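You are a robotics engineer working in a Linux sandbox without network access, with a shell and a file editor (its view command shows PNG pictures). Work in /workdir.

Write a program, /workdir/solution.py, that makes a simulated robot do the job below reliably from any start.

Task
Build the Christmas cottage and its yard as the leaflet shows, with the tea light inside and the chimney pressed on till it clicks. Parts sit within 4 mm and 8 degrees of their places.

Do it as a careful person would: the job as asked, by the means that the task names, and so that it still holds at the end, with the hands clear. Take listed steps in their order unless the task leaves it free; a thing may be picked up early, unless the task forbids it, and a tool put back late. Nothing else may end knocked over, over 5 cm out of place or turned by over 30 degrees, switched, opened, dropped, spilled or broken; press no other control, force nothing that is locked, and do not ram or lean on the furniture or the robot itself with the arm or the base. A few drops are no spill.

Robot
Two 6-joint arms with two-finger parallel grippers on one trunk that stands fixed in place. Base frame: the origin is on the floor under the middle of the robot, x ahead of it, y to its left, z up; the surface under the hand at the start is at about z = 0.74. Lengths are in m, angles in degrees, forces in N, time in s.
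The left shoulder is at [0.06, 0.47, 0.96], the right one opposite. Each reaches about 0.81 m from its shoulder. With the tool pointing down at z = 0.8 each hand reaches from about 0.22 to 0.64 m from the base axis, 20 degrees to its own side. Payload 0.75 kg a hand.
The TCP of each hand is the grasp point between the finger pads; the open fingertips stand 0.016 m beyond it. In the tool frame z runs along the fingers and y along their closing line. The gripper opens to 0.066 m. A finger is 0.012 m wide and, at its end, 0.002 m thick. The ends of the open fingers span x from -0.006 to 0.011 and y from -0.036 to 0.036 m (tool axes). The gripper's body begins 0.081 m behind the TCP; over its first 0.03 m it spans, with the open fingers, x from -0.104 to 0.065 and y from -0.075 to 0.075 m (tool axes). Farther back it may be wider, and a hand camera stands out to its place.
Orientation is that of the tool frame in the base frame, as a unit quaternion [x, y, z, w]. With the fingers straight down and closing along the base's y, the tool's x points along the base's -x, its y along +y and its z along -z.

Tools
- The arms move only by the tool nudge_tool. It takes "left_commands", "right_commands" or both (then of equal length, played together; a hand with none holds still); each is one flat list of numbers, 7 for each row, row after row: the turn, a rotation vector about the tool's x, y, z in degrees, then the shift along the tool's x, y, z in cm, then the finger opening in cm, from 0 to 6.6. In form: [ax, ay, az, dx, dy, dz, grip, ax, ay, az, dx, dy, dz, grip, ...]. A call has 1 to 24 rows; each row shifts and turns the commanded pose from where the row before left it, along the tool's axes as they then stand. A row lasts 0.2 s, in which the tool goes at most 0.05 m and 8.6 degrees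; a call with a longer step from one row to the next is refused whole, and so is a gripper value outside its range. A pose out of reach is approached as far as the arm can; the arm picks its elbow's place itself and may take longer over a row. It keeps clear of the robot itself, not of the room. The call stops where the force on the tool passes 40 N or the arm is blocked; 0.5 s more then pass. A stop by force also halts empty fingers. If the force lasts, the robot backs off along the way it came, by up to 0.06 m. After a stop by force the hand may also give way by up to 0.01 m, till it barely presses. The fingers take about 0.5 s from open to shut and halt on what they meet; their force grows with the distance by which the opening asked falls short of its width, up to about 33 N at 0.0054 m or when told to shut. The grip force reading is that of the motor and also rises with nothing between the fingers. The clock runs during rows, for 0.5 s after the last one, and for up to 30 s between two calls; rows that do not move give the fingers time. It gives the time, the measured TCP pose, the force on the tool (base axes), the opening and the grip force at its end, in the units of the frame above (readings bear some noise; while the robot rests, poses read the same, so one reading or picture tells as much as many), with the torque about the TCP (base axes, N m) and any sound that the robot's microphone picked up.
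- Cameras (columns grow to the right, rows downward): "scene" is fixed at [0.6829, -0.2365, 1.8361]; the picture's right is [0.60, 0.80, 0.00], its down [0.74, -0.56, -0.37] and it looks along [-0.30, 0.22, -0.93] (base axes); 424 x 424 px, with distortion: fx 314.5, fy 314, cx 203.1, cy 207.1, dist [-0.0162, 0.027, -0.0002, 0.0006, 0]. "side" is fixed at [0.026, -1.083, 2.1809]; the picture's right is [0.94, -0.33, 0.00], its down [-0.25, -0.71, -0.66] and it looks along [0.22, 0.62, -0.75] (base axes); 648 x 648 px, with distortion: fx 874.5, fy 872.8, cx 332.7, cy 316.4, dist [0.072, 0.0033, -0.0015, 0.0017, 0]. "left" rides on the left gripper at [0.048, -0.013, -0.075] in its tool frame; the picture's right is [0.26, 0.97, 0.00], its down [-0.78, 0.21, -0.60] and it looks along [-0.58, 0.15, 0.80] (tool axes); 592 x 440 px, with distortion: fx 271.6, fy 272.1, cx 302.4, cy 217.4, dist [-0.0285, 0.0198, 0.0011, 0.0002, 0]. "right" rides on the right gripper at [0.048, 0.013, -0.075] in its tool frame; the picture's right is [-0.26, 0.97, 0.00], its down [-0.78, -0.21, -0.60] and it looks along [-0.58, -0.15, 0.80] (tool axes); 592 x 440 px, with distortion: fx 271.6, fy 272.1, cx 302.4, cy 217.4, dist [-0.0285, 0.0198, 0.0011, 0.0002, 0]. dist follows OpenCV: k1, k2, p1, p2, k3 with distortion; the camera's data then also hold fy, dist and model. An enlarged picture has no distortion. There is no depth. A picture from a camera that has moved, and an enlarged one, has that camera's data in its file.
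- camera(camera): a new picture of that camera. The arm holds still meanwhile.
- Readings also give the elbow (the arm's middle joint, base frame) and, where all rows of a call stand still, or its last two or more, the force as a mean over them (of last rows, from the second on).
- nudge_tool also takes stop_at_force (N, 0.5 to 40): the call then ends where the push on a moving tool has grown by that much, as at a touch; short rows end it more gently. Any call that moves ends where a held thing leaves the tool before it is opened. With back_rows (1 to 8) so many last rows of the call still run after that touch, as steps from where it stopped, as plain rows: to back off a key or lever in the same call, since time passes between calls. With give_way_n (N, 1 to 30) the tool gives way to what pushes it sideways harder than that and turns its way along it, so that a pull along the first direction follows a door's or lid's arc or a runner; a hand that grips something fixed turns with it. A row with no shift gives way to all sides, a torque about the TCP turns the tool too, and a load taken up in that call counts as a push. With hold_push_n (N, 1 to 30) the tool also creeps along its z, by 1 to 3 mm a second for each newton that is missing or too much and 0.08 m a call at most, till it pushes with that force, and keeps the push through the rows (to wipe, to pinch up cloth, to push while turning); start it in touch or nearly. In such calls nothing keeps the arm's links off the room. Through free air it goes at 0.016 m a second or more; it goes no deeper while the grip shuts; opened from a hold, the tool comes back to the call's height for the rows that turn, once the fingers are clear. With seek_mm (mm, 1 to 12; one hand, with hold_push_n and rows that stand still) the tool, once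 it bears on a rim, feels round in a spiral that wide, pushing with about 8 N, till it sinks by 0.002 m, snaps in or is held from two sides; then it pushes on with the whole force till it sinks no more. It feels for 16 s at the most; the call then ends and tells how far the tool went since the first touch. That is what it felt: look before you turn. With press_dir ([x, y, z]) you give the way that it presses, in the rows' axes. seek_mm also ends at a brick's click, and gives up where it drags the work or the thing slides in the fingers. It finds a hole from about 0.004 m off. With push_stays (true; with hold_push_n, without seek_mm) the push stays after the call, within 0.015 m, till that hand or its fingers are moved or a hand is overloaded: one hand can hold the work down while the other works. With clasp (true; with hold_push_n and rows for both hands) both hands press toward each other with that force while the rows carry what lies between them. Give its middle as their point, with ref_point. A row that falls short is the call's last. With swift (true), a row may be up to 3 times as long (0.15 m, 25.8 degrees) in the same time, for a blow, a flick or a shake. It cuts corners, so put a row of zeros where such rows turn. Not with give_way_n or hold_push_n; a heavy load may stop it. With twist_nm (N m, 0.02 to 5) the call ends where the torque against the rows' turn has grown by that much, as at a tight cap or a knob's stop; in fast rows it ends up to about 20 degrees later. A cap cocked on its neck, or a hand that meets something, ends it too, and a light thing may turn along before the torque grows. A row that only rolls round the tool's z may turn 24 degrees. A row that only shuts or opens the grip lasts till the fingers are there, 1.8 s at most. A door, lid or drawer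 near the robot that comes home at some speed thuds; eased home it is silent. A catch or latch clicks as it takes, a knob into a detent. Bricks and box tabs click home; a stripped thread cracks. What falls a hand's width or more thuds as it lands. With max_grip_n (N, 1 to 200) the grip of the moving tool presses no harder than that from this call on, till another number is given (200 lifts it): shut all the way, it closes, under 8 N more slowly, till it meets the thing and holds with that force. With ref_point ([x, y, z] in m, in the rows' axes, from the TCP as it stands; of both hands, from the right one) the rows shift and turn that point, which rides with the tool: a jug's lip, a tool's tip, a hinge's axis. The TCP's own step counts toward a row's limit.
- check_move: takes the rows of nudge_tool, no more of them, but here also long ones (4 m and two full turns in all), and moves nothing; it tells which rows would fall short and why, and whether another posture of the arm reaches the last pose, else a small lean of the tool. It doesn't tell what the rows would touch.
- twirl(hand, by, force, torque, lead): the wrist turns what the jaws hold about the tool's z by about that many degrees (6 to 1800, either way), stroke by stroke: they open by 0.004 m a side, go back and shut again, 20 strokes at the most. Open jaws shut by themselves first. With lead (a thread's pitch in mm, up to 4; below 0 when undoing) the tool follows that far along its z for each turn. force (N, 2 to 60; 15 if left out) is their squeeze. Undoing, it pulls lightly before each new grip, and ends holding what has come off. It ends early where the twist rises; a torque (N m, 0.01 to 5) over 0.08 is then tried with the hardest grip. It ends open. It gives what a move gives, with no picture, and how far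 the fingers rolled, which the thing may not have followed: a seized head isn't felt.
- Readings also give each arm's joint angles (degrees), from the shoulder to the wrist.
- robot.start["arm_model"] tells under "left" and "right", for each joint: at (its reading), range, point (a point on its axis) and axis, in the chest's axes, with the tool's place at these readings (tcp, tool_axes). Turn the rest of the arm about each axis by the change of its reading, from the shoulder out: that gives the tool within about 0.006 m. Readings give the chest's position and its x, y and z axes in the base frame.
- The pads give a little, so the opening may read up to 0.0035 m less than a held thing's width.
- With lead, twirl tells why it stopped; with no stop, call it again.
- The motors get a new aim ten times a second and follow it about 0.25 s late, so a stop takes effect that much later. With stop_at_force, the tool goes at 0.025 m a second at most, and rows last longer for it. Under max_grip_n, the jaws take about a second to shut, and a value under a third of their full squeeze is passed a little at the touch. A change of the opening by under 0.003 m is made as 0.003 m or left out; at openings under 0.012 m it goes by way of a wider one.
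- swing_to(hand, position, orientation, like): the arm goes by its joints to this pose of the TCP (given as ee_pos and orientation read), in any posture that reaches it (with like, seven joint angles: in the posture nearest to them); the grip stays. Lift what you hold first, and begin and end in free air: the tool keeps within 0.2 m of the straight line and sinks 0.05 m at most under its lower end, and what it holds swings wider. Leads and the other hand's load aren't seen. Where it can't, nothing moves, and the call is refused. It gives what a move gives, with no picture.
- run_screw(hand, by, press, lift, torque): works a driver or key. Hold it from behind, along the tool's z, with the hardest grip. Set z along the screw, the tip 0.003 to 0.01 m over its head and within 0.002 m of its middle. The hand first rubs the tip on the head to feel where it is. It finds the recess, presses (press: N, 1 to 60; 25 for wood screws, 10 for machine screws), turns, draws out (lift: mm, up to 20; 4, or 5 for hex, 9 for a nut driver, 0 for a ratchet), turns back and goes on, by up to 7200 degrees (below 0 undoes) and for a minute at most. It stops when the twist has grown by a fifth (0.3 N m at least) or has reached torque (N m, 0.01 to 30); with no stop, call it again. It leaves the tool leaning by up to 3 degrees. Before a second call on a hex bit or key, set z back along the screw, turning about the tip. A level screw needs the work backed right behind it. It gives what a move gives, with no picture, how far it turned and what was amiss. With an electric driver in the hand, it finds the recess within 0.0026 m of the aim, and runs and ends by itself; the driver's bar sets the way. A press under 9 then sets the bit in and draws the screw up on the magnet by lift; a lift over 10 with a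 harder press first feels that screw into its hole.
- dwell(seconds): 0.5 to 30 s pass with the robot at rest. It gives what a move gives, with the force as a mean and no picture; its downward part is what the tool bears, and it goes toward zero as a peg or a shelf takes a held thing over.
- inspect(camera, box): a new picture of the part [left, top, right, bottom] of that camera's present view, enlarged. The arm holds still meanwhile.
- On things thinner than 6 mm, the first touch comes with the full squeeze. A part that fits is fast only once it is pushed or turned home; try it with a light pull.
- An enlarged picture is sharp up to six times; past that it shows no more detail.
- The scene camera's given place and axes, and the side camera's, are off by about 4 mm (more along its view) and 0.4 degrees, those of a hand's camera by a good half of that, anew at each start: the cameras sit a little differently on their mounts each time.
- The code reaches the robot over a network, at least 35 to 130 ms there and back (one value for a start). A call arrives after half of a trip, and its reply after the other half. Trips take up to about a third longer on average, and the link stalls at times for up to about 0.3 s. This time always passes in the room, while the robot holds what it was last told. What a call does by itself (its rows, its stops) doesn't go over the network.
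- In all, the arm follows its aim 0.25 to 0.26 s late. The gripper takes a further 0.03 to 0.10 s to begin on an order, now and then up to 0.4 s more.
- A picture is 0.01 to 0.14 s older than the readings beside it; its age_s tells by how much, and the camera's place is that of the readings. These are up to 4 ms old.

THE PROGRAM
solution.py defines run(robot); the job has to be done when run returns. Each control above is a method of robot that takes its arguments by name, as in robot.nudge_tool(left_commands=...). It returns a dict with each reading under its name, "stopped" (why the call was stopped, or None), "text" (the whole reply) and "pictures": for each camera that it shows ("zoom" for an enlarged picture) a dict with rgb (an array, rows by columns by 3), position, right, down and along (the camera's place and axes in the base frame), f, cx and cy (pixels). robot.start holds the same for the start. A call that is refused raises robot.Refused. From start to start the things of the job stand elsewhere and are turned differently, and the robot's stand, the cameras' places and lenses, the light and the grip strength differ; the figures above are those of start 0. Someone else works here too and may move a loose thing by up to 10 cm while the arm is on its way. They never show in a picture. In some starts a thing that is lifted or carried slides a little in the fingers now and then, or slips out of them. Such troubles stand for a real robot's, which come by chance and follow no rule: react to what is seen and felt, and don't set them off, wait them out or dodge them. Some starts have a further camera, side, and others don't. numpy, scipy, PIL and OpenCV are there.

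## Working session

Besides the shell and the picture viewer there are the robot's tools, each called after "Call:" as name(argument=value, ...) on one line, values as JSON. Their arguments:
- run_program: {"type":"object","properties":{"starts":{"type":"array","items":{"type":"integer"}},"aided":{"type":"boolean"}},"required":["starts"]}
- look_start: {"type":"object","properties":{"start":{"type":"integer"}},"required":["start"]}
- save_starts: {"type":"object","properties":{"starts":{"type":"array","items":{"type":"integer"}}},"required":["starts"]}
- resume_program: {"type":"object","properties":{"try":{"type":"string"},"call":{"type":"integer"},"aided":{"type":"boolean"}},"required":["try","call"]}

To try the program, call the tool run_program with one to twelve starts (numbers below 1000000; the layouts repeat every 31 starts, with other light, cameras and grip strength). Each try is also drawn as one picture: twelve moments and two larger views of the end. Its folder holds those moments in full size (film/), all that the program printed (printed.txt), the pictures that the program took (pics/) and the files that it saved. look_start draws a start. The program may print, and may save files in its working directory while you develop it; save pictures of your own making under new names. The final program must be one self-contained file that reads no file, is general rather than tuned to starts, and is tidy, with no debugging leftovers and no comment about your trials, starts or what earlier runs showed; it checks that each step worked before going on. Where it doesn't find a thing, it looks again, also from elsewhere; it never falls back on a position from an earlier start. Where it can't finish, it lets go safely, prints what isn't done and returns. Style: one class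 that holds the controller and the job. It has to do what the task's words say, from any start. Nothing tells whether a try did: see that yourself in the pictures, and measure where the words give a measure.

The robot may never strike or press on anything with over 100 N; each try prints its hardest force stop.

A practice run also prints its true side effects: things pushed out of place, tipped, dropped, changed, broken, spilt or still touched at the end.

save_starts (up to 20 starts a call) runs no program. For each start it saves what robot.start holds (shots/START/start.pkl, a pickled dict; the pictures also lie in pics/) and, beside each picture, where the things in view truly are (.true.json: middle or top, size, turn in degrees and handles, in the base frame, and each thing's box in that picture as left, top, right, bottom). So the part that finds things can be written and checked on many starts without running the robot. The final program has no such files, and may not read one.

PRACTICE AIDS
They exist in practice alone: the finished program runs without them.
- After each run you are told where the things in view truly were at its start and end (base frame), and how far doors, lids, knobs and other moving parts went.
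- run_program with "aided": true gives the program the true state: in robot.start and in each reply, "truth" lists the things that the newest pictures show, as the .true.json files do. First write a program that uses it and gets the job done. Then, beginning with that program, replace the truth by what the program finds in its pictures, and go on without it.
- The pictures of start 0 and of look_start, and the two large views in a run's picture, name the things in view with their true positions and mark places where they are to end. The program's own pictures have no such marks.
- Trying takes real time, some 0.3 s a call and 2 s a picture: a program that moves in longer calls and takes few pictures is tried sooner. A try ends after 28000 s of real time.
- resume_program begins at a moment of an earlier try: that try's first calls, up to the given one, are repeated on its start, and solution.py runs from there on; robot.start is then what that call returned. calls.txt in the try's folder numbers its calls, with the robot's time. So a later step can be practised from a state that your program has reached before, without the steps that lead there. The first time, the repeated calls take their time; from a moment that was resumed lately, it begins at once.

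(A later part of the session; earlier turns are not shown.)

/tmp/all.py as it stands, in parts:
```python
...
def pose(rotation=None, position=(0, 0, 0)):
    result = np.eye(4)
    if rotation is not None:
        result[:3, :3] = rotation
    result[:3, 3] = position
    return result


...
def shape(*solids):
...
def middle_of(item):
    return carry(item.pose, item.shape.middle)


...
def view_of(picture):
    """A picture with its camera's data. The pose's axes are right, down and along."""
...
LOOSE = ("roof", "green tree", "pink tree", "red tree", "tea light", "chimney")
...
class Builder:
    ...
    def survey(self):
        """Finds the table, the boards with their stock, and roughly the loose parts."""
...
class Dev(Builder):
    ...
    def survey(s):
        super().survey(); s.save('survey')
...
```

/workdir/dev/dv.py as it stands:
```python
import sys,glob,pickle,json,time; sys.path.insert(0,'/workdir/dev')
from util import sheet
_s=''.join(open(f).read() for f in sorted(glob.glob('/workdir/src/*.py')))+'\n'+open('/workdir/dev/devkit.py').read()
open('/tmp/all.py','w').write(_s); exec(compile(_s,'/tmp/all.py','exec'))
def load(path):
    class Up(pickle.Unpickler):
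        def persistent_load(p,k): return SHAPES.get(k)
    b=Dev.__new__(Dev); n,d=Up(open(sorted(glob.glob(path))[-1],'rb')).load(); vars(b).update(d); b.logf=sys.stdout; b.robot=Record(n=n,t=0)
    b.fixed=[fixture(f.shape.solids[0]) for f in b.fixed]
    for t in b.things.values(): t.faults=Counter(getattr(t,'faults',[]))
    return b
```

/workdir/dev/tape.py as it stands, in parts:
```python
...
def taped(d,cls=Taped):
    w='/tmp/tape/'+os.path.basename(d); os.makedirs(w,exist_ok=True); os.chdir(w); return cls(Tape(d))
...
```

```bash
cd /workdir; cat src/d_control.py
```

```text
# ---------------------------------------------------------------- the controller and the job

SAG = np.array([[0, 1.45, 0.45, 0, 0.1, 0], [0, 2, 1, 0, 0, 0]]) * DEG                  # at half a metre's reach, and per metre
PLAY = np.array([[0.16, 1.25, 0.4, 0.04, 0.15, 0.12], [0, 1.5, 0.3, 0, 0, 0]]) * DEG  # half the dead band, likewise
BREAKAWAY = np.array([0.15, 0.1, 0.3, 0.3, 0.4, 0.3]) * DEG                           # the step that takes up all the play
SCATTER = np.array([0.05, 0.17, 0.3, 0.1, 0.18, 0.1]) * DEG                           # of the lag, from move to move
STIFFNESS = np.array([43, 265, 227, 10, 37, 10])                                      # N m per radian
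OFFSETS, STAND, LOCAL, MOUNT = (slice(start, start + 6) for start in range(0, 24, 6))
LOCAL_SPREAD = spread_of(1.0, 0.22)
ARM_SPREAD = linalg.block_diag(np.diag((np.array([1, 1, 1, 3, 2.5, 3]) * DEG) ** 2),
                               spread_of(5, 0.4), LOCAL_SPREAD, spread_of(2.5, 0.25))
ARM_DOUBT = 0.02 * ARM_SPREAD * (np.arange(24) < MOUNT.start)
SEATED = spread_of((0.6, 0.6, 0.3), (0.7, 0.7, 1.5))
ROUGHLY = spread_of((12, 12, 0.4), (0.05, 0.05, 4))
WIDE, FULL_SQUEEZE = 0.066, 200
TABLE_TOP = 0.74
FINEST = 0.28 * MM                                            # the size of a pixel past which enlarging is of no use
PADS = np.array([3, 0, 8]) * MM                               # the middle of the pads, in the tool frame
TABLE_GRID = np.stack(np.meshgrid(np.arange(0.1, 1.0, 0.005), np.arange(-0.9, 0.9, 0.005), [TABLE_TOP]), -1)[:, :, 0]
OUTLOOKS = [(0.45, 0.28, 0.42, 55, 12), (0.38, 0.16, 0.32, 70, 40), (0.57, 0.2, 0.34, 58, 30),  # x, y, distance, angles
            (0.38, 0.45, 0.33, 70, 0), (0.62, 0.42, 0.35, 58, 0)]
BENCH = fixture(box("hand", (-300, 165), (-620, 620), (790, 836), False))             # on which the arms stand
NOWHERE = flat(0, 0, -5000)
HANDOVER_COST, STOPOVER_COST, MAKESHIFT_COST, CONE_COST = 5, 5, 5, 3
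FLAT_FOOTED = ("tea light", "chimney", "roof")
PANELS = ("gable", "window wall", "door wall")
TRIES = 5
TOW_FORCE = 9
ATTITUDES = Rotation.from_quat(np.random.default_rng(0).normal(size=(3000, 4))).as_matrix()


def grip_pose(point, depth, spin, tilt):
    """The tool's pose with a point that far from its fingertips. A positive tilt lowers the hand's camera."""
    rotation = turn(Z * spin * DEG) @ turn(-Y * tilt * DEG) @ DOWN
    return pose(rotation, point - rotation @ [PADS[0], 0, 0.017 - depth])


def swivelled(tool, angles):
    """The tool's pose turned about its pads, by a rotation vector in its own axes and in degrees."""
    return tool @ pose(turn(angles * DEG), PADS) @ pose(None, -PADS)


def eye_pose(arm, target, distance, elevation, azimuth):
    """The tool's pose from which its camera sees a target past the fingers."""
    sight = turn(Z * azimuth * DEG) @ turn(Y * elevation * DEG) @ X
    rotation = turn(Z * (azimuth - 15 * SIDE[arm.hand]) * DEG) @ turn(Y * (elevation - 68) * DEG) @ DOWN
    return pose(rotation, target - sight * distance - rotation @ arm.lens[:3, 3])


def part(kind, entry, holds, turns, spins=(0, 180), play=8, gentle=None, ends=()):
    """How a kind of part is handled, from millimetres and degrees.

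    entry: how far over its seat it begins to go in; holds: where it may be taken, each as x, z, its width there,
    the distance from the fingertips and a cost; turns: in how many ways round it fits; spins: from which
    sides it can be taken; play: the room that is left to each open finger; gentle: by their numbers, the squeeze
    for holds that are frail, or on a cone that would be squeezed out; ends: holds from its top to its foot, for
    when it lies, each as z, its length there and the distance from the fingertips.
    """
    tilts = [sign * tilt for tilt in (10, 20, 30, 38, 45, 52, 60, 75, 90, 105, 120, 135, 150) for sign in (1, -1)] + [0]
    ways = [(grip_pose(np.array([x, 0, z]) * MM, depth * MM, spin, tilt), width, cost + ((tilt - 15) / 35) ** 2, rank)
            for rank, (x, z, width, depth, cost) in enumerate(holds) for spin in ((0,) if turns > 4 else spins) for tilt in tilts]
    ways += [(pose(turn(X * side * DEG), Z * z * MM) @ grip_pose(Z * abs(tilt) / 14 * MM, depth * MM, spin, tilt),
              width, 5, len(holds))
             for z, width, depth in ends for spin in (0, 180)
             for side, tilt in ([(90, 0)] if turns > 4 else product((90, -90), (0, 20, -20, 40, -40)))]
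    grips = [Record(pose=tool, width=width * MM, opening=min((width + 2 * play) * MM, WIDE), cost=cost, rank=rank,
                    squeeze=(gentle or {}).get(rank, FULL_SQUEEZE), lean=0)
             for tool, width, cost, rank in ways if gap(fingers(tool, (width + 4) * MM), [thing(kind, np.eye(4))], MM) > 0]
    return Record(kind=kind, entry=entry * MM, grips=sorted(grips, key=lambda grip: grip.cost), turns=turns, round=turns > 4)


def altered(record, **changes):
    return Record(**{**vars(record), **changes})


PARTS = {handling.kind: handling for handling in (
    part("post", 15, [(0, 58, 18, 13, 0), (0, 25, 18, 3, 1)], 1, spins=(0, 90, 180, 270)),
    part("gable", 70, [(0, 88, 4, 13, 0), (-20, 68, 4, 9, 1), (20, 68, 4, 9, 1)], 2),
    part("window wall", 70, [(0, 60, 4, 13, 0), *[(x, 62, 4, 9, 1) for x in (-30, 30, -16, 16)]], 2),
    part("door wall", 70, [(0, 63, 4, 13, 0), *[(x, 62, 4, 9, 1) for x in (-30, 30, -16, 16)]], 2),
    part("roof", 12, [(0, 55, 14, 6, 0), (-35, 55, 14, 6, 1), (35, 55, 14, 6, 1)], 2),
    part("fence", 12, [(0, 23, 6, 13, 0), (-28, 25, 9, 9, 1), (28, 25, 9, 9, 1)], 2, ends=[(18, 32, 2)]),
    part("tea light", 5, [(0, 13.5, 38, 5, 0), (0, 9, 38, 9, 1)], 24, play=7, gentle={0: 12, 1: 12, 2: 12}, ends=[(9, 18, -7)]),
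    part("chimney", 12, [(0, 28.5, 21, 7, 0), (0, 13, 17, 5, 1), (0, 6, 17, 5, 1)], 24, ends=[(15.5, 31, 4)]),
    part("green tree", 12, [(0, 20, 41, 7, 0), (0, 64, 25, 9, 0), (0, 88, 15, 8, 1.5), (0, 4, 22, 6, 2)], 24,
         play=9, gentle={1: 10, 2: 10}),
    part("red tree", 12, [(0, 20, 37, 7, 0), (0, 52, 25, 9, 0), (0, 71, 15, 8, 1.5), (0, 4, 22, 6, 2)], 24,
         play=9, gentle={1: 8, 2: 8}),
    part("pink tree", 12, [(0, 20, 33, 7, 0), (0, 40, 25, 9, 0), (0, 58, 14, 6, 5), (0, 4, 22, 6, 2)], 24,
         play=9, gentle={1: 5, 2: 5}),
    part("snowman", 12, [(0, 39, 23, 10, 0), (0, 15, 32, 8, 1), (0, 52, 22, 8, 1)], 24),
    part("lamp", 12, [(0, 76, 19, 11, 0), (0, 7, 15, 5, 1), (0, 38, 5.4, 9, 1)], 24))}
BOARDS = ("base", "board", "rack")
STOCK = {
    "rack": [*[(f"post {index + 1}", "post", (x, -110)) for index, x in enumerate((98, 32, -34, -100))],
             ("gable 1", "gable", (-85, 10)), ("gable 2", "gable", (-85, 85)),
             ("door wall", "door wall", (-65, -50)), ("window wall", "window wall", (65, -50))],
    "board": [("snowman", "snowman", BOARD_HOLES["snowman"]), ("lamp", "lamp", BOARD_HOLES["lamp"]),
              ("fence 1", "fence", (75, -50)), ("fence 2", "fence", (75, -105))],
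}
LOOSE = ("roof", "green tree", "pink tree", "red tree", "tea light", "chimney")
LEAFLET = [                                                   # picture by picture: each part, on what it goes, and where
    [(f"post {index + 1}", "base", flat(x, y, 0, 90 * index)) for index, (x, y) in enumerate(SOCKETS)],
    [("tea light", "base", flat(0, 35))],
    [("gable 1", "base", flat(53, 35, 0, 90)), ("gable 2", "base", flat(-53, 35, 0, 90))],
    [("window wall", "base", flat(0, 72))],
    [("door wall", "base", flat(0, -2))],
    [("roof", "base", flat(0, 35, 62))],
    [("chimney", "roof", flat(0, 0, 60.5))],
    [(name, "base", flat(*YARD_HOLES[name])) for name in ("green tree", "pink tree", "red tree")],
    [(name, "base", flat(*YARD_HOLES[name])) for name in ("snowman", "lamp")],
    [("fence 1", "base", flat(-58, -86)), ("fence 2", "base", flat(58, -86))],
]
STEPS = sum(LEAFLET, [])


def stances(kind):
    """The ways in which a thing may rest: rotations, and for each how deep it sits in a hole."""
    if kind in BOARDS + ("roof",):
        ways = [(yaw, tilt, 0, 0) for yaw in range(0, 360, 10) for tilt in ((0, 12) if kind == "roof" else (0,))]
    else:
        spins, sink = ((0,) if PARTS[kind].round else (0, 90, 180, 270)), -SHAPES[kind].skin[:, 2].min()
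        tilts = [45, 90, 104, 135] + [15] * (kind in PANELS)
        ways = [(yaw, tilt, spin, 0) for yaw in range(0, 360, 20) for tilt in tilts for spin in spins]
        ways += [(yaw, tilt, 0, depth) for yaw in range(0, 360, 360 if PARTS[kind].round else 15)
                 for tilt, depth in ((0, 0), (0, sink), (180, 0))]
    ways = np.array(ways, float)
    return Rotation.from_euler("ZXZ", ways[:, :3], degrees=True).as_matrix(), ways[:, 3]


def ways_round(frame, turns):
    """The poses that a part with that much symmetry can't be told from; a round one's first has its y axis level."""
    start = np.arctan2(frame[2, 1], frame[2, 0]) / DEG if turns > 4 else 0
    return [frame @ flat(0, 0, 0, start + 360 * index / turns) for index in range(turns)]


def fallen_grips(item):
    """Grips for a wall that has fallen over, each with its pose once the wall has come straight between the fingers.

    One finger goes under an edge; or, where the jaws just span the wall, they take it from edge to edge.
    """
    def by_edge(point, inward, side, lean, offset):
        rotation = turn(np.cross(up, inward) * lean * DEG) @ np.c_[np.cross(side * up, inward), side * up, inward]
        return pose(rotation, point - rotation @ [PADS[0], -side * offset, 0.007])

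    body, up, usual = item.shape.solids[0], Y * np.sign(item.pose[2, 1]), PARTS[item.kind].grips[0]
    for plane in body.planes[np.abs(body.planes[:, 1]) < 0.5]:
        ends = body.corners[(body.corners @ plane[:3] + plane[3] > -0.1 * MM) & (body.corners @ up < 0)]
        for share, side, lean in product((0.2, 0.35, 0.5, 0.65, 0.8), (1, -1), range(0, 56, 5)):
            edge = ([share, 1 - share] @ ends, -plane[:3], side)
            yield altered(usual, pose=by_edge(*edge, lean, 0.012), straight=by_edge(*edge, 0, 0.002), opening=0.03, room=MM,
                          rank=-1, cost=(lean / 25) ** 2 + 2 * abs(share - 0.5) - plane[2] + 3 * item.faults[-1])
    for z, spin, tilt in product((48, 35, 60), (90, 270), (0, 15, -15)) if np.ptp(body.corners[:, 0]) < WIDE else ():
        tool = pose(tip_over(Z, up), Z * z * MM) @ grip_pose(Z * abs(tilt) / 14 * MM, 1.7 * MM, spin, tilt)
        yield altered(usual, pose=tool, straight=tool, width=np.ptp(body.corners[:, 0]), opening=WIDE, room=0,
                      rank=-2, cost=5 + abs(z - 48) / 12 + abs(tilt) / 5 + item.faults[-2])


def tipping(first, second):
    """The twist from one pose to another, apart from any turn about their z axes."""
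    return np.r_[second[:3, 3] - first[:3, 3], turn_of(tip_over(first[:3, 2], second[:3, 2]))]


def difference(kind, first, second):
    """The twist from one pose of a thing to another, apart from what its symmetry hides."""
    if kind in PARTS and PARTS[kind].round:
        return tipping(first, second)
    return min((twist_between(frame, second) for frame in ways_round(first, PARTS[kind].turns if kind in PARTS else 1)), key=norm)


def backed(tool, distance):
    return shifted(tool, -distance * tool[:3, 2])


def on_edge(item, rotation):
    """The pose of a thing that is turned like this and just touches the plane z = 0."""
    return pose(rotation, -Z * (item.shape.skin @ rotation[2]).min())


@contextmanager
def supposing(items, shift):
    """For a while, some things are thought to be shifted."""
    frames = [item.pose for item in items]
    for item in items:
        item.pose = shifted(item.pose, shift)
    yield
    for item, frame in zip(items, frames):
        item.pose = frame


class Trouble(Exception):
    """A step did not work."""


class Builder:
    """Keeps one joint estimate of the arms' errors and of all things' poses, and builds the kit by it."""

    def __init__(self, robot):
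        self.robot, self.spread, self.things, self.fixed, self.arms = robot, np.zeros((0, 0)), {}, [], {}
        self.moment, self.clicked, self.rack_home = 0, False, None
        for hand in SIDE:
            self.arms[hand] = Record(hand=hand, slot=self.allot(ARM_SPREAD), error=np.zeros(24),
                                     joints=None, grip=WIDE, load=None)
        self.scene = Record(slot=self.allot(spread_of(6, 0.4)), error=np.zeros(6))
        self.read(robot.start)
        for hand, arm in self.arms.items():
            self.restart(arm)
            arm.lens = inverse(tool_at(hand, arm.joints)) @ view_of(robot.start["pictures"][hand]).pose

    # ------------------------------------------------------------ the estimate

    def allot(self, spread):
        start = len(self.spread)
        self.spread = linalg.block_diag(self.spread, spread)
        return slice(start, len(self.spread))

    def add(self, name, kind, frame, spread, parent=None):
        item = self.things[name] = thing(kind, frame, name)
        item.slot, item.holder, item.sure, item.done = self.allot(spread), None, parent is not None, False
        item.faults = Counter()                               # how often each of its holds has failed
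        self.put(item, frame, spread, parent)
        return item

    def rebind(self, item, slopes, spread):
        """From now on the item's error is these slopes times the other errors, plus one of its own."""
        rows = slopes @ self.spread
        self.spread[item.slot], self.spread[:, item.slot] = rows, rows.T
        self.spread[item.slot, item.slot] = rows @ slopes.T + spread

    def put(self, item, frame, spread, parent=None):
        """Notes that the item stands there, as far as its parent stands where it is thought to."""
        self.rebind(item, self.slopes(parent, frame[:3, 3]), spread)
        item.pose, item.parent = frame, parent

    def loosen(self, item, spread):
        """Allows for a move of the item, and with it of all that stands on it."""
        slopes = np.zeros((len(self.spread), 6))
        for other in self.things.values():
            carrier = other
            while carrier and carrier is not item:
                carrier = carrier.parent
            if carrier:
                slopes[other.slot] = lever(other.pose[:3, 3] - item.pose[:3, 3])
        self.spread += slopes @ spread @ slopes.T

    def slopes(self, body, point):
        """How the errors move a thing, an arm's tool or nothing, as a twist at that point."""
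        result = np.zeros((6, len(self.spread)))
        if body is None:
            return result
        if hasattr(body, "hand"):
            _, points, axes = chain(body.hand, body.joints + body.error[OFFSETS])
            result[:, body.slot.start:body.slot.start + 18] = np.c_[
                np.c_[np.cross(axes, point - points), axes].T, lever(point - points[0]), lever(point - body.tool[:3, 3])]
            return result
        result = self.slopes(body.holder, point)
        if body.slot:
            result[:, body.slot] = lever(point - body.pose[:3, 3]) @ both(body.holder.tool[:3, :3] if body.holder else np.eye(3))
        return result

    def camera_slopes(self, shot, point):
        result = self.slopes(shot.arm, point)
        reach = lever(point - shot.views[0].pose[:3, 3])
        if shot.arm:
            result[:, shot.arm.slot.stop - 6:shot.arm.slot.stop] = reach @ both(shot.arm.tool[:3, :3])
        else:
            result[:, self.scene.slot] = reach
        return result

    def correct(self, slopes, expected, change, left):
        """Takes in a measurement: it changed something that had covariance `expected`, and `left` remains."""
        gain = self.spread @ slopes.T @ np.linalg.inv(expected)
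        self.spread -= gain @ (expected - left) @ gain.T
        self.spread = (self.spread + self.spread.T) / 2
        change = gain @ change
        for body in [*self.arms.values(), self.scene]:
            body.error = body.error + change[body.slot]
        for item in self.things.values():
            if not item.holder:
                item.pose = twisted(item.pose, change[item.slot])
            elif PARTS[item.kind].round or item.kind == "post":   # the flat pads tell a post's turn better than pictures do
                item.hold = twisted(item.hold, tipping(item.hold, twisted(item.hold, change[item.slot])))
            else:
                item.hold = twisted(item.hold, change[item.slot])
        self.refresh()

    def stand(self, arm):
        foot = pose(None, shoulder(arm.hand))
        return twisted(foot, arm.error[STAND]) @ inverse(foot)

    def true_tool(self, arm, joints):
        return twisted(self.stand(arm) @ tool_at(arm.hand, joints + arm.error[OFFSETS]), arm.error[LOCAL])

    def joints_to(self, arm, tool):
        """What the joints read when the tool truly is there, or None where it can't be."""
        joints = joints_for(arm.hand, inverse(self.stand(arm)) @ twisted(tool, -arm.error[LOCAL]))
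        return None if joints is None else joints - arm.error[OFFSETS]

    def refresh(self):
        for arm in self.arms.values():
            arm.tool = self.true_tool(arm, arm.joints)
            if arm.load:
                arm.load.pose = arm.tool @ arm.load.hold

    def note_joints(self, arm, reading):
        """Takes in a pose reading. What was known of the arm's local error fades as it moves on.

        Near full stretch, the wrist's errors may tell without those of the other joints, which elsewhere make up for them.
        """
        joints = joints_for(arm.hand, reading)
        if arm.joints is not None:
            bare = tool_at(arm.hand, joints + arm.error[OFFSETS] * [0, 0, 0, 1, 1, 1])
            stretch = np.clip(1.5 - joints[2] / (30 * DEG), 0, 0.5)
            stray = stretch * (twist_between(self.true_tool(arm, joints), bare) + arm.error[LOCAL])
            keep = np.exp(-norm(joints - arm.joints) / 0.8)
            local = slice(arm.slot.start + LOCAL.start, arm.slot.start + LOCAL.stop)
            arm.error[LOCAL] *= keep
            self.spread[local] *= keep
            self.spread[:, local] *= keep
            self.spread[local, local] += (1 - keep ** 2) * (LOCAL_SPREAD + np.outer(stray, stray))
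        arm.joints = joints

    def read(self, reply):
        for hand, arm in self.arms.items():
            self.note_joints(arm, pose(Rotation.from_quat(reply[hand + "_orientation"]).as_matrix(), reply[hand + "_ee_pos"]))
            arm.opening = reply[hand + "_opening"]
        self.moment += 1
        self.clicked |= any(sound in reply["text"] for sound in ("snap", "click"))
        self.refresh()
        return reply

    def ask(self, control, arm=None, **arguments):
        """Calls one of the robot's controls; `arm` is the one that it moves, if any."""
        try:
            return control(**arguments)
        except self.robot.Refused as refusal:
            if arm:
                self.restart(arm)
            raise Trouble(f"the robot refused: {refusal}") from refusal

    # ------------------------------------------------------------ looking

    def shoot(self, camera, box=None):
        reply = self.ask(self.robot.inspect, camera=camera, box=box) if box else self.ask(self.robot.camera, camera=camera)
        view = view_of(reply["pictures"]["zoom" if box else camera])
        shot = Record(camera=camera, arm=self.arms.get(camera), views=[view], given=view.pose, moment=self.moment)
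        if shot.arm:
            shot.arm.view = view
            self.note_joints(shot.arm, view.pose @ inverse(shot.arm.lens))
            self.refresh()
        return self.aimed(shot)

    def aimed(self, shot):
        """Gives the shot's views the camera's pose and the hands' poses as they are now thought to have been."""
        for view in shot.views:
            if not shot.arm:
                view.pose = twisted(shot.given, self.scene.error)
            if shot.moment == self.moment:
                view.hands = [piece for arm in self.arms.values() for piece in (
                    fingers(arm.tool, arm.opening) if arm is shot.arm else arm_things(arm.hand, arm.tool, arm.opening))]
                if shot.arm:
                    view.pose = shot.arm.tool @ twisted(shot.arm.lens, shot.arm.error[MOUNT])
        return shot

    def enlarge(self, shot, points):
        """Adds an enlarged picture of those points to the shot."""
        view = shot.views[0]
        pixels = np.clip(project(view, points), 0, view.size - 1)
        finest = FINEST * view.focal[0] / norm(points.mean(0) - view.pose[:3, 3])
        size = view.size * np.clip(((np.ptp(pixels, axis=0) + 24) / view.size).max(), np.clip(finest, 1 / 6, 1), 1)
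        corner = np.clip((pixels.min(0) + pixels.max(0) - size) / 2, 0, view.size - size)
        shot.views += self.shoot(shot.camera, [int(edge) for edge in (*corner, *(corner + size))]).views
        return self.aimed(shot)

    def others(self, *spared):
        """The room and all things but these."""
        return [item for item in [*self.things.values(), *self.fixed] if not any(item is other for other in spared)]

    def fit(self, shot, targets, others=None):
        """Finds the edges of some things in the shot, near where they are expected."""
        others, views = others or self.others(*targets), self.aimed(shot).views
        slopes = np.vstack([self.slopes(item, item.pose[:3, 3]) - self.camera_slopes(shot, item.pose[:3, 3])
                            for item in targets])
        expected = slopes @ self.spread @ slopes.T + np.kron(np.eye(len(targets)), spread_of(0.15, 0.1))
        start = search(views[0], others, targets, expected)
        start = align(views[:1], others, targets, expected, start, (7, 4)).change
        result = align(views, others, targets, expected, start, (5, 2.5) if len(views) > 1 else (2.5,))
        return altered(result, slopes=slopes, expected=expected, share=(result.found + 4) / (result.seen + 4),
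                       overall=(result.found.sum() + 15) / (result.seen.sum() + 20))

    def refit(self, shot, targets, result):
        """After a poor fit: tries with more doubt, and keeps that doubt if it gives a good one.

        Where two boards are amiss alike, the arm is to blame.
        """
        boards = sum(seen > 30 for item, seen in zip(targets, result.seen) if item.kind in BOARDS)
        for blame in (False, True)[:2 if shot.arm and boards > 1 else 1]:
            spread = self.spread.copy()
            self.doubt()
            if blame:
                self.spread[shot.arm.slot, shot.arm.slot] += 15 * ARM_DOUBT
            wider = self.fit(shot, targets)
            if wider.overall > max(result.overall + 0.1, 0.8):
                return wider
            self.spread = spread
        return result

    def observe(self, shot, targets, others=None):
        """Corrects the estimate by the things that show where expected; gives the share of their edges that is found.

        For an arm that is still little known, only a clear fit counts.
        """
        result, turns = self.fit(shot, targets, others), self.slopes(shot.arm, 0 * Z)[3:]
        least = 0.78 if self.fixed and np.trace(turns @ self.spread @ turns.T) > (1.5 * DEG) ** 2 else 0
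        if self.fixed and result.overall < 0.75:
            result = self.refit(shot, targets, result)
        shares, whole = {}, result.seen.sum()
        while True:
            shares.update({item.name: share for item, share, seen in zip(targets, result.share, result.seen) if seen >= 12})
            amiss = result.share < 0.48
            if not amiss.any() and result.found.sum() >= max(15, 0.35 * whole) and result.overall > least:
                self.correct(result.slopes, result.expected, result.change, result.spread)
                self.aimed(shot)
                return shares
            targets = [item for item, bad, seen in zip(targets, amiss, result.seen) if amiss.any() and seen and not bad]
            if not targets:
                return dict.fromkeys(shares, 0)
            result = self.fit(shot, targets, others)

    def observe_all(self, shots, targets=None):
        """Observes some things, or all whose poses are known, in each shot; gives each one's best share."""
        found = [self.observe(shot, targets or [item for item in self.things.values() if item.sure]) for shot in shots]
        return {name: max(shares.get(name, 0) for shares in found) for name in set().union(*found)}

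    def calibrate(self, arm):
        """Finds how the hand's camera sits, from the open fingertips in its picture."""
        shot = self.shoot(arm.hand)
        shot.moment, shot.views[0].hands = None, []
        tips = [thing(kind, arm.tool @ pose(None, side * Y * arm.opening / 2))
                for kind, side in (("fingertip", 1), ("other fingertip", -1))]
        for tip in tips:
            tip.holder, tip.slot = arm, None
        self.observe(shot, tips, [thing("backdrop", arm.tool)])

    # ------------------------------------------------------------ moving

    def send(self, arm, aims, rest=0, **options):
        """Plays one row for each of these joint aims, then some that stand still."""
        rows = []
        for joints in aims:
            step = inverse(arm.command) @ tool_at(arm.hand, joints)
            rows.append(np.round(np.r_[turn_of(step[:3, :3]) / DEG, step[:3, 3] * 100], 2))
            arm.command, arm.aim = arm.command @ pose(turn(rows[-1][:3] * DEG), rows[-1][3:] / 100), joints
        rows = [[*map(float, row), round(arm.grip * 100, 2)] for row in rows + [np.zeros(6)] * rest]
        for start in range(0, len(rows), 24):
            options[arm.hand + "_commands"] = sum(rows[start:start + 24], [])
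            reply = self.read(self.ask(self.robot.nudge_tool, arm, **options))
            if reply["stopped"]:
                self.restart(arm)
                break
        for other in self.arms.values():
            if other.load and other.opening < 1 * MM:
                item = self.unload(other, spread_of(20, 20))
                item.faults[item.grip.rank] += 1
                item.sure, item.pose = False, pose(item.pose[:3, :3], [*item.pose[:2, 3], TABLE_TOP])
                raise Trouble(f"the {item.name} slipped out of the fingers")
        return reply

    def unload(self, arm, spread, parent=None):
        item = arm.load
        item.holder = arm.load = None
        self.put(item, item.pose, spread, parent)
        return item

    def restart(self, arm):
        """At the start and after a stop, the robot's command is about where the tool is."""
        arm.aim, arm.command = arm.joints, tool_at(arm.hand, arm.joints)
        arm.bias, arm.doubt, arm.synced = np.zeros(6), np.full(6, DEG ** 2), False

    def swing(self, arm, goal):
        """Takes the arm through free air to a pose, after which the robot's command is exactly known."""
        joints = joints_for(arm.hand, goal)
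        self.read(self.ask(self.robot.swing_to, arm, hand=arm.hand, like=np.insert(joints / DEG, 2, 0).tolist(),
                           position=goal[:3, 3].tolist(), orientation=Rotation.from_matrix(goal[:3, :3]).as_quat().tolist()))
        arm.aim, arm.command, arm.bias, arm.synced = joints, goal, np.zeros(6), True

    def follow(self, arm, path, pace=0.035, rest=1, free=True, **options):
        """Takes the joints' readings along a path, making up for their sag and play; in free air it learns the rest."""
        aims, aim, last, first = [], arm.aim, arm.joints, arm.joints
        for joints in path:
            reach = [1, norm((chain(arm.hand, joints)[1][4] - shoulder(arm.hand))[:2]) - 0.5]
            way = np.clip((joints - last) / BREAKAWAY, -1, 1)
            goal = joints - arm.bias - reach @ SAG + way * (reach @ PLAY)
            step = twist_between(tool_at(arm.hand, aim), tool_at(arm.hand, goal))
            count = int(max(norm(step[:3]) / pace, norm(step[3:]) / (7 * DEG), norm(goal - aim) / (12 * DEG))) + 1
            aims += [aim + (goal - aim) * (index + 1) / count for index in range(count)]
            aim, last = goal, joints
        reply = self.send(arm, aims, rest, **options)
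        if free and not reply["stopped"]:
            arm.doubt += (0.2 * SCATTER) ** 2 + 4 * SCATTER ** 2 * min(norm(last - first), 1)
            gain = arm.doubt / (arm.doubt + SCATTER ** 2 + ((1 - np.abs(way)) * (reach @ PLAY)) ** 2)
            arm.bias, arm.doubt = arm.bias + gain * (arm.joints - last), arm.doubt * (1 - gain)
        return reply

    def line(self, arm, start, goal, pace=0.03):
        """The joints' readings along a straight line of the tool."""
        step = twist_between(start, goal)
        count = int(max(norm(step[:3]) / pace, norm(step[3:]) / (6.5 * DEG))) + 1
        path = [self.joints_to(arm, between(start, goal, index / count)) for index in range(count + 1)]
        if any(joints is None for joints in path) or np.abs(np.diff(path, axis=0)).max() > 60 * DEG:
            raise Trouble("a place is out of reach")
        return path[1:]

    def move(self, arm, goal, pace=0.03, **options):
        return self.follow(arm, self.line(arm, arm.tool, goal, pace), pace * 1.15, **options)

    def press(self, arm, start, force, shift):
        """Bears down with about that force more than at the aim `start` with a shift, and with none sideways."""
        tool, points, axes = chain(arm.hand, arm.joints)
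        start = start + np.linalg.solve(np.c_[np.cross(axes, tool[:3, 3] - points), axes].T, np.r_[shift, 0 * Z])
        goal = start - force * np.cross(axes, carry(tool, PADS) - points)[:, 2] / STIFFNESS
        count = int(norm(twist_between(arm.command, tool_at(arm.hand, goal))[:3]) / 0.005) + 1
        return self.send(arm, [arm.aim + (goal - arm.aim) * (index + 1) / count for index in range(count)], 1)

    def set_grip(self, arm, opening, **options):
        arm.grip = float(np.clip(opening, 0, WIDE))
        return self.send(arm, [], 3, **options)
```

```bash
cd /workdir; ls /tmp/tape/048_start121/see | head -30; dev/show v/a.png 2 600 /tmp/tape/048_start121/see/011.jpg /tmp/tape/048_start121/see/013.jpg /tmp/tape/048_start121/see/016.jpg /tmp/tape/048_start121/see/004.jpg; grep -n "BOARD_HOLES" src/*.py | head -3; cat dev/devkit.py
```

```text
000.jpg
001.jpg
002.jpg
003.jpg
004.jpg
005.jpg
006.jpg
007.jpg
008.jpg
009.jpg
010.jpg
011.jpg
012.jpg
013.jpg
014.jpg
015.jpg
016.jpg
src/b_shapes.py:132:BOARD_HOLES = {"green tree": (-90, 95), "pink tree": (-5, 95), "red tree": (80, 95),
src/b_shapes.py:175:                   *[bore(3.8, x, y) for x, y in BOARD_HOLES.values()],
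src/d_control.py:98:    "board": [("snowman", "snowman", BOARD_HOLES["snowman"]), ("lamp", "lamp", BOARD_HOLES["lamp"]),
import pickle,time,os,traceback
np.set_printoptions(precision=2,suppress=True,linewidth=200)
U=np.array([1e3]*3+[1/DEG]*3)
def draw(view,things,targets=None,scale=1,spacing=3):
    im=cv2.resize(np.clip(view.rgb[...,::-1],0,255).astype(np.uint8),None,fx=scale,fy=scale,interpolation=cv2.INTER_CUBIC)
    e=outline(view,things,targets or things,spacing)
    if not len(e.points): return im
    off,sure=find_edges(view,e,2.5)
    for p,o,s in zip(project(view,e.points),off,sure):
        c=(0,255,0) if s>0.1 and abs(o)<1.6 else (255,0,255)
        q=np.round((p+0.5)*scale-0.5).astype(int); im[max(q[1],0):q[1]+1+(scale>1),max(q[0],0):q[0]+1+(scale>1)]=c
    return im
CAP=1450
def yaw_of(f): return np.arctan2(f[1,0],f[0,0])
class Counted:
    def __init__(s,robot): s.r=robot; s.start=robot.start; s.Refused=robot.Refused; s.n=0; s.truth={}; s.t=0; s.last=robot.start
    def __getattr__(s,name):
        f=getattr(s.r,name)
        def call(**k):
            s.n+=1
            if s.n>CAP: raise RuntimeError('call cap')
            r=f(**k); s.t=r.get('time_s',s.t); s.last=r; return r
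        return call
class Dev(Builder):
    def __init__(s,robot):
        s.logf=open('log.txt','w'); s.notes=[]; s.moves=[]; s.k=0; s.t0=time.time(); s.keep=True
        if {'left','right'}<=set(robot.start.get('pictures') or ()): super().__init__(Counted(robot))
        else: s.robot=Counted(robot)
    def log(s,*a):
        print('[%d %.0fs]'%(s.robot.n,s.robot.t),*[('%.2f'%x if isinstance(x,float) else x) for x in a],file=s.logf,flush=True)
    def note(s,t): s.notes=getattr(s,'notes',[])+[t]
    def send(s,arm,aims,rest=0,**o):
        before=(arm.aim.copy(),arm.joints.copy()); r=super().send(arm,aims,rest,**o)
        s.moves.append((arm.hand,before,aims,arm.aim.copy(),arm.joints.copy(),o,r['stopped'],s.robot.n))
        return r
    def seek(s,shots,item):
        before=item.pose; s.notes=[]; got=super().seek(shots,item)
        if s.notes:
            s.log('  seek#%d'%s.k,item.name,*s.notes,*(['->',difference(item.kind,before,item.pose)*U] if got else [])); s.notes=[]
            V=[s.aimed(h).views[-1] for h in shots]; cv2.imwrite('see/%03d.jpg'%s.k,np.hstack([draw(v,s.others(),[item])[:min(u.size[1] for u in V)] for v in V]),[1,90]); s.k+=1
        return got
    def build(s,name,*a):
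        if getattr(s,'current','')!=name: s.current=name; s.log('=====',name,'%.0fs real'%(time.time()-s.t0))
        ok=super().build(name,*a)
        if ok: s.save(name)
        return ok
    def survey(s):
        super().survey(); s.save('survey')
    def draw_base(s,*a):
        ok=super().draw_base(*a); s.save('drag'); return ok
    def review(s):
        s.current='review'; s.log('=====','review'); return super().review()
    def finish(s):
        s.save('finish'); s.log('GAVE UP' if s.left_of(STEPS) else 'ALL DONE',[x[0] for x in s.left_of(STEPS)]); super().finish()
    def recover(s):
        s.save('trouble'); super().recover()
    def doubt(s):
        s.log('  doubt'); super().doubt()
    def read(s,r):
        extra=[l for l in r['text'].split('\n') if not l.startswith(('time_s','left_','right_','chest','head pan','left joints','right joints','stops so far'))]
        if s.robot.n and extra: s.log('  reply',extra,*([r['left_ft_force'],r['right_ft_force']] if r['stopped'] else []))
        return super().read(r)
    def hand_over(s,item,meeting):
        super().hand_over(item,meeting); s.log('passed',item.name)
    def fit(s,shot,targets,others=None):
        r=super().fit(shot,targets,others); s.lastfit=(r,targets); s.fits=getattr(s,'fits',[])[-5:]+[(r,targets)]; return r
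    def correct(s,slopes,expected,change,left):
        s.lastfit=next(f for f in s.fits if f[0].slopes is slopes); super().correct(slopes,expected,change,left)
    def observe(s,shot,targets,others=None):
        got=super().observe(shot,targets,others); r,T=s.lastfit; d=r.change.reshape(-1,6)*U
        s.log('  see#%d'%s.k,shot.camera[0],'sur %.1f'%np.sqrt(r.change@np.linalg.solve(r.expected,r.change)),' '.join('%s%s:%d/%d(%.1f)'%('' if got.get(t.name,0)>=.55 else '~',t.name[:4]+t.name[-1]*t.name[-1].isdigit(),f,n,norm(x[:3])) for t,f,n,x in zip(T,r.found,r.seen,d) if n>=12 and (t.holder or t.name in BOARDS or t.name==getattr(s,'current','') or f<.55*n)),
              ' '.join('!%s:%.2f'%(t.name,got[t.name]) for t in targets if not any(t is u for u in T) and t.name in got))
        if s.keep:
            s.aimed(shot); os.makedirs('see',exist_ok=True)
            cv2.imwrite('see/%03d.jpg'%s.k,np.hstack([draw(v,others+targets if others else s.others(),targets)[:min(u.size[1] for u in shot.views)] for v in shot.views]),[1,90])
            if len(shot.views)>1 and shot.arm:
                v=shot.views[-1]; s.dump('see/%03d.pkl'%s.k,Record(view=Record(**{**vars(v),'rgb':cv2.imencode('.jpg',v.rgb.astype(np.uint8),[1,96])[1]}),things={n:moved(t,t.pose) for n,t in s.things.items()},fixed=s.fixed,held=[t.name for t in s.things.values() if t.holder]))
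        s.k+=1
        return got
    def plan(s,item,*a,**k):
        t=time.process_time(); p=super().plan(item,*a,**k); tl=lambda g:'%d/r%d'%(np.degrees(np.arctan2(-g.pose[2,0],-g.pose[2,2])),g.rank)
        if p and not hasattr(p,'end'): s.log('PLAN',item.name,'%.1fs'%(time.process_time()-t),'makeshift',p.start.arm.hand,tl(p.start.grip),'lean',p.start.grip.lean,float(p.start.cost)); return p
        s.log('PLAN',item.name,'%.1fs'%(time.process_time()-t),*(('start',p.start.arm.hand,tl(p.start.grip),float(p.start.cost),'end',p.end.arm.hand,tl(p.end.grip),float(p.end.cost),'meet %s %.1f'%(tl(p.meeting.grip),p.meeting.cost) if p.meeting else 'STOP %s'%(p.end.frame[:3,3]*1e3).round() if p.stopover else '','= %.1f'%p.cost) if p else ('none',)))
        return p
    def pinpoint(s,item):
        before=item.pose; shots=super().pinpoint(item); s.aimed(shots[-1]); os.makedirs('see',exist_ok=True)
        cv2.imwrite('see/pin%03d.jpg'%s.k,np.hstack([draw(h.views[-1],s.others(),[item])[:424] for h in shots]),[1,90])
        s.log('PIN#%d'%s.k,item.name,item.sure,middle_of(item)*1e3,'tilt %.0f'%np.degrees(np.arccos(item.pose[2,2].clip(-1,1))),*getattr(s,'notes',[])); s.notes=[]
        s.k+=1
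        if not item.sure: s.pin=(item.name,before,shots); s.save('pin'); del s.pin
        return shots
    def dump(s,path,obj):
        class P(pickle.Pickler):
            def persistent_id(p,o): return 'marks' if isinstance(o,np.ndarray) and o.ndim==2 and o.shape[1]==14 else next((k for k,v in SHAPES.items() if v is o),None) if isinstance(o,Record) and hasattr(o,'solids') else None
        with open(path,'wb') as f: P(f).dump(obj)
    def save(s,name):
        for a in s.arms.values(): a.view=None
        s.dump('cp_%s_%d.pkl'%(name.replace(' ',''),s.robot.n),(s.robot.n,{k:v for k,v in vars(s).items() if k not in('robot','logf','fits','lastfit')+('moves',)*(name!='end')}))
    def restore(s,path):
        class Up(pickle.Unpickler):
            def persistent_load(p,k): return SHAPES.get(k)
        n,d=Up(open(path,'rb')).load(); d.pop('t0'); vars(s).update(d); s.robot.n=n
def truths(reply):
    t=reply.get('truth') or []
    return t['things'] if isinstance(t,dict) else t
def run(robot):
    b=Dev(robot)
    try: body(b)
    except Exception: traceback.print_exc(file=b.logf); print('EXC')
    b.save('end')
```

View /workdir/v/a.png

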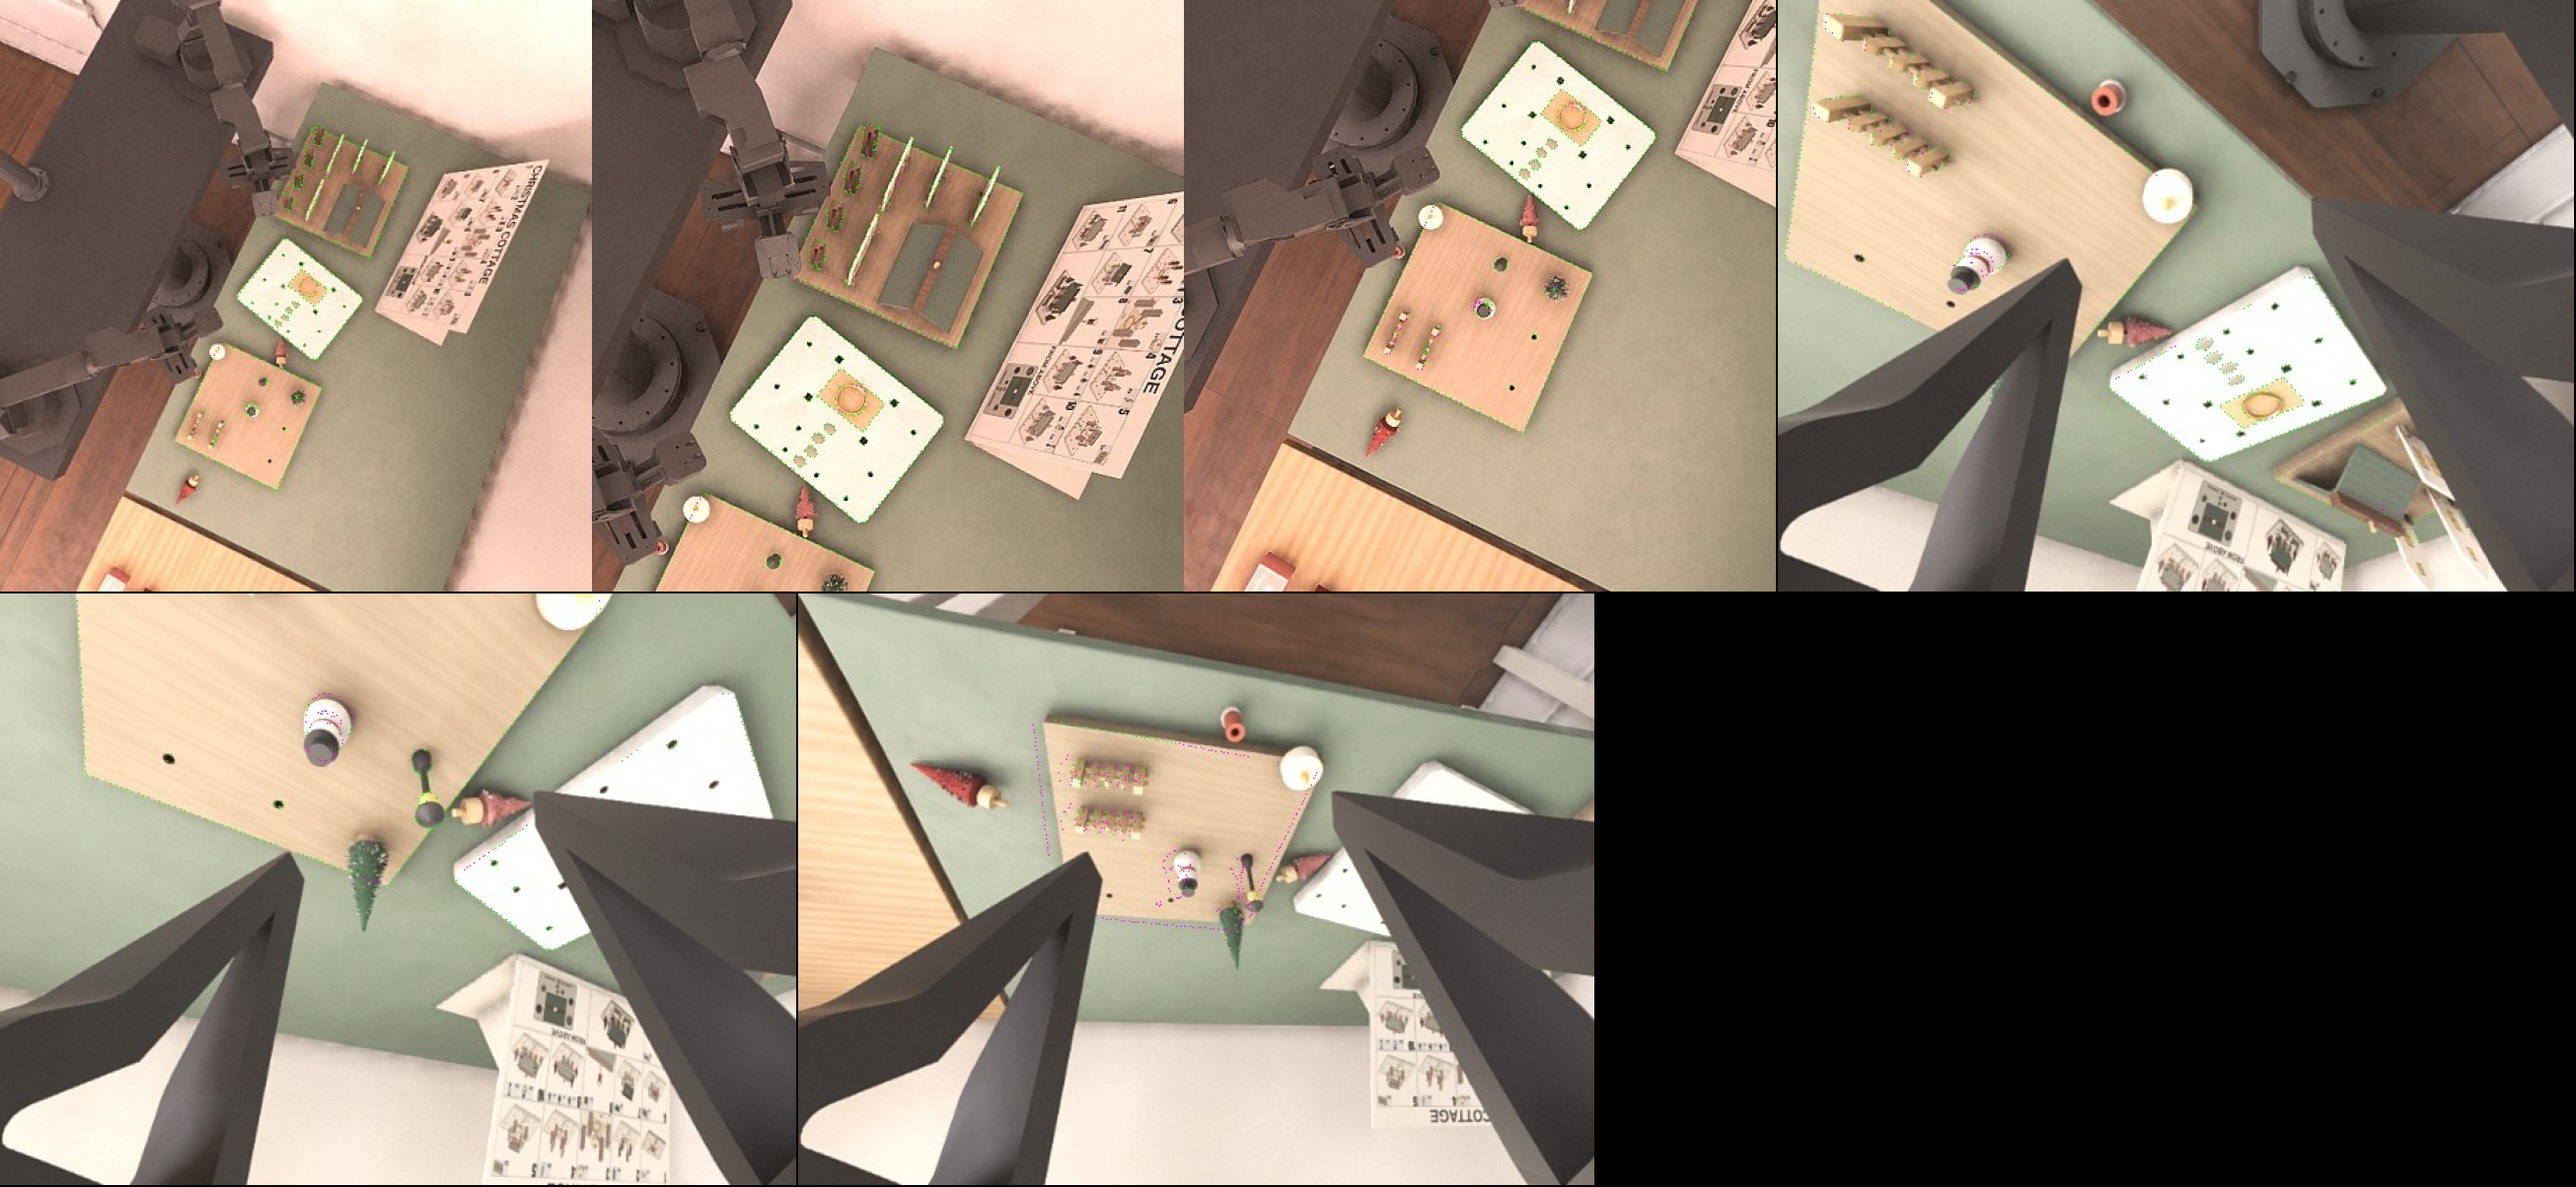

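```bash
cd /workdir/dev; export OMP_NUM_THREADS=1; cat > t120.py <<'E'
from tape import *
b=taped('/workdir/runs/048_start121'); b.survey()
for n in LOOSE: print(n,middle_of(b.things[n])*1e3,b.things[n].pose[2,2])
for f in b.fixed: print(f.shape.solids[0].low*1e3,f.shape.solids[0].high*1e3)
# where do zooms look
for f in sorted(glob.glob('/workdir/runs/048_start121/pics/*_zoom.json'),key=lambda f:int(os.path.basename(f).split('_')[0])):
    d=json.load(open(f)); n=int(os.path.basename(f).split('_')[0])
    p=np.array(d['position'])
    if p[2]>1.5 and d['f']>1200:
        v=view_of(dict(d,rgb=np.zeros((424,424,3)))); r=v.pose[:3,:3]@np.r_[(np.array([212,212])-v.centre)/v.focal,1]
        q=p+r*(0.77-p[2])/r[2]; print(n,(q[:2]*1e3).round().astype(int),end='; ')
E
python t120.py
```

```text
roof [555.78 280.09 793.53] 0.9999999999999998
green tree [ 618.94 -208.11  804.39] 0.9999999999999998
pink tree [ 531.08 -121.73  753.18] -0.21562346032699325
red tree [ 461.01 -520.29  765.32] 0.4256400191849651
tea light [    0.    -0. -4982.] 1.0
chimney [ 358.06 -262.05  753.35] -0.21548885068109647
[ 320. -585.  710.] [1200.  610.  740.]
[  0. 628. 710.] [1200.  710. 1340.]
[-300. -620.  790.] [165. 620. 836.]
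[  220. -1185.   710.] [1200. -605.  740.]
[  220. -1185.   740.] [1200. -715.  860.]
[707.  20. 740.] [1130.  610. 1060.]
38 [ 616 -218]; 49 [ 523 -126]; 61 [ 450 -525]; 88 [448 273]; 107 [356 590]; 149 [ 353 -264]; 160 [446 272]; 186 [453 275]; 203 [432 268]; 230 [447 275]; 247 [571 410]; 272 [323 586]; 304 [577 588]; 320 [433 266]; 336 [588 407]; 352 [737 590]; 398 [451 270]; 412 [433 266]; 438 [447 275]; 455 [572 407]; 518 [ 523 -126]; 543 [ 517 -286]; 559 [590 406]; 584 [323 586]; 609 [446 272]; 632 [447 275]; 649 [586 407]; 673 [318 586]; 711 [ 520 -285]; 728 [350 589]; 767 [ 520 -285]; 784 [ 511 -355]; 802 [454 273]; 816 [432 265]; 840 [ 517 -286]; 856 [572 407]; 881 [326 587]; 907 [453 275]; 932 [446 274]; 948 [571 408]; 972 [320 587]; 1011 [446 274]; 1026 [575 404]; 1051 [322 587]; 1076 [446 272]; 1100 [446 274]; 1115 [587 409]; 1130 [492 406]; 1147 [320 587]; 1184 [450 274]; 1200 [570 408]; 1223 [317 590]; 1246 [432 270]; 1268 [432 265]; 1284 [359 593]; 1301 [490 440]; 1316 [572 430]; 1353 [434 264]; 1369 [569 409]; 1405 [432 265]; 1427 [445 271]; 1444 [588 406]; 1469 [317 585]; 1692 [448 269]; 1708 [586 411]; 1725 [468 116]; 1741 [326 587]; 1764 [ 508 -398]; 1787 [ 510 -402]; 1812 [466 113]; 1827 [586 407]; 1852 [454 273]; 1877 [446 272]; 1893 [ 387 -224]; 1917 [329 586]; 1956 [433 266]; 1973 [571 404]; 1996 [325 589]; 2022 [451 272]; 2047 [431 276]; 2077 [471 115]; 2092 [ 520 -410]; 2109 [324 588]; 2135 [449 275]; 2160 [427 272]; 2198 [468 112]; 2214 [354  56]; 2258 [ 508 -380]; 2273 [ 509 -390]; 2289 [467 114]; 2311 [ 513 -352]; 2336 [443 277]; 
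```

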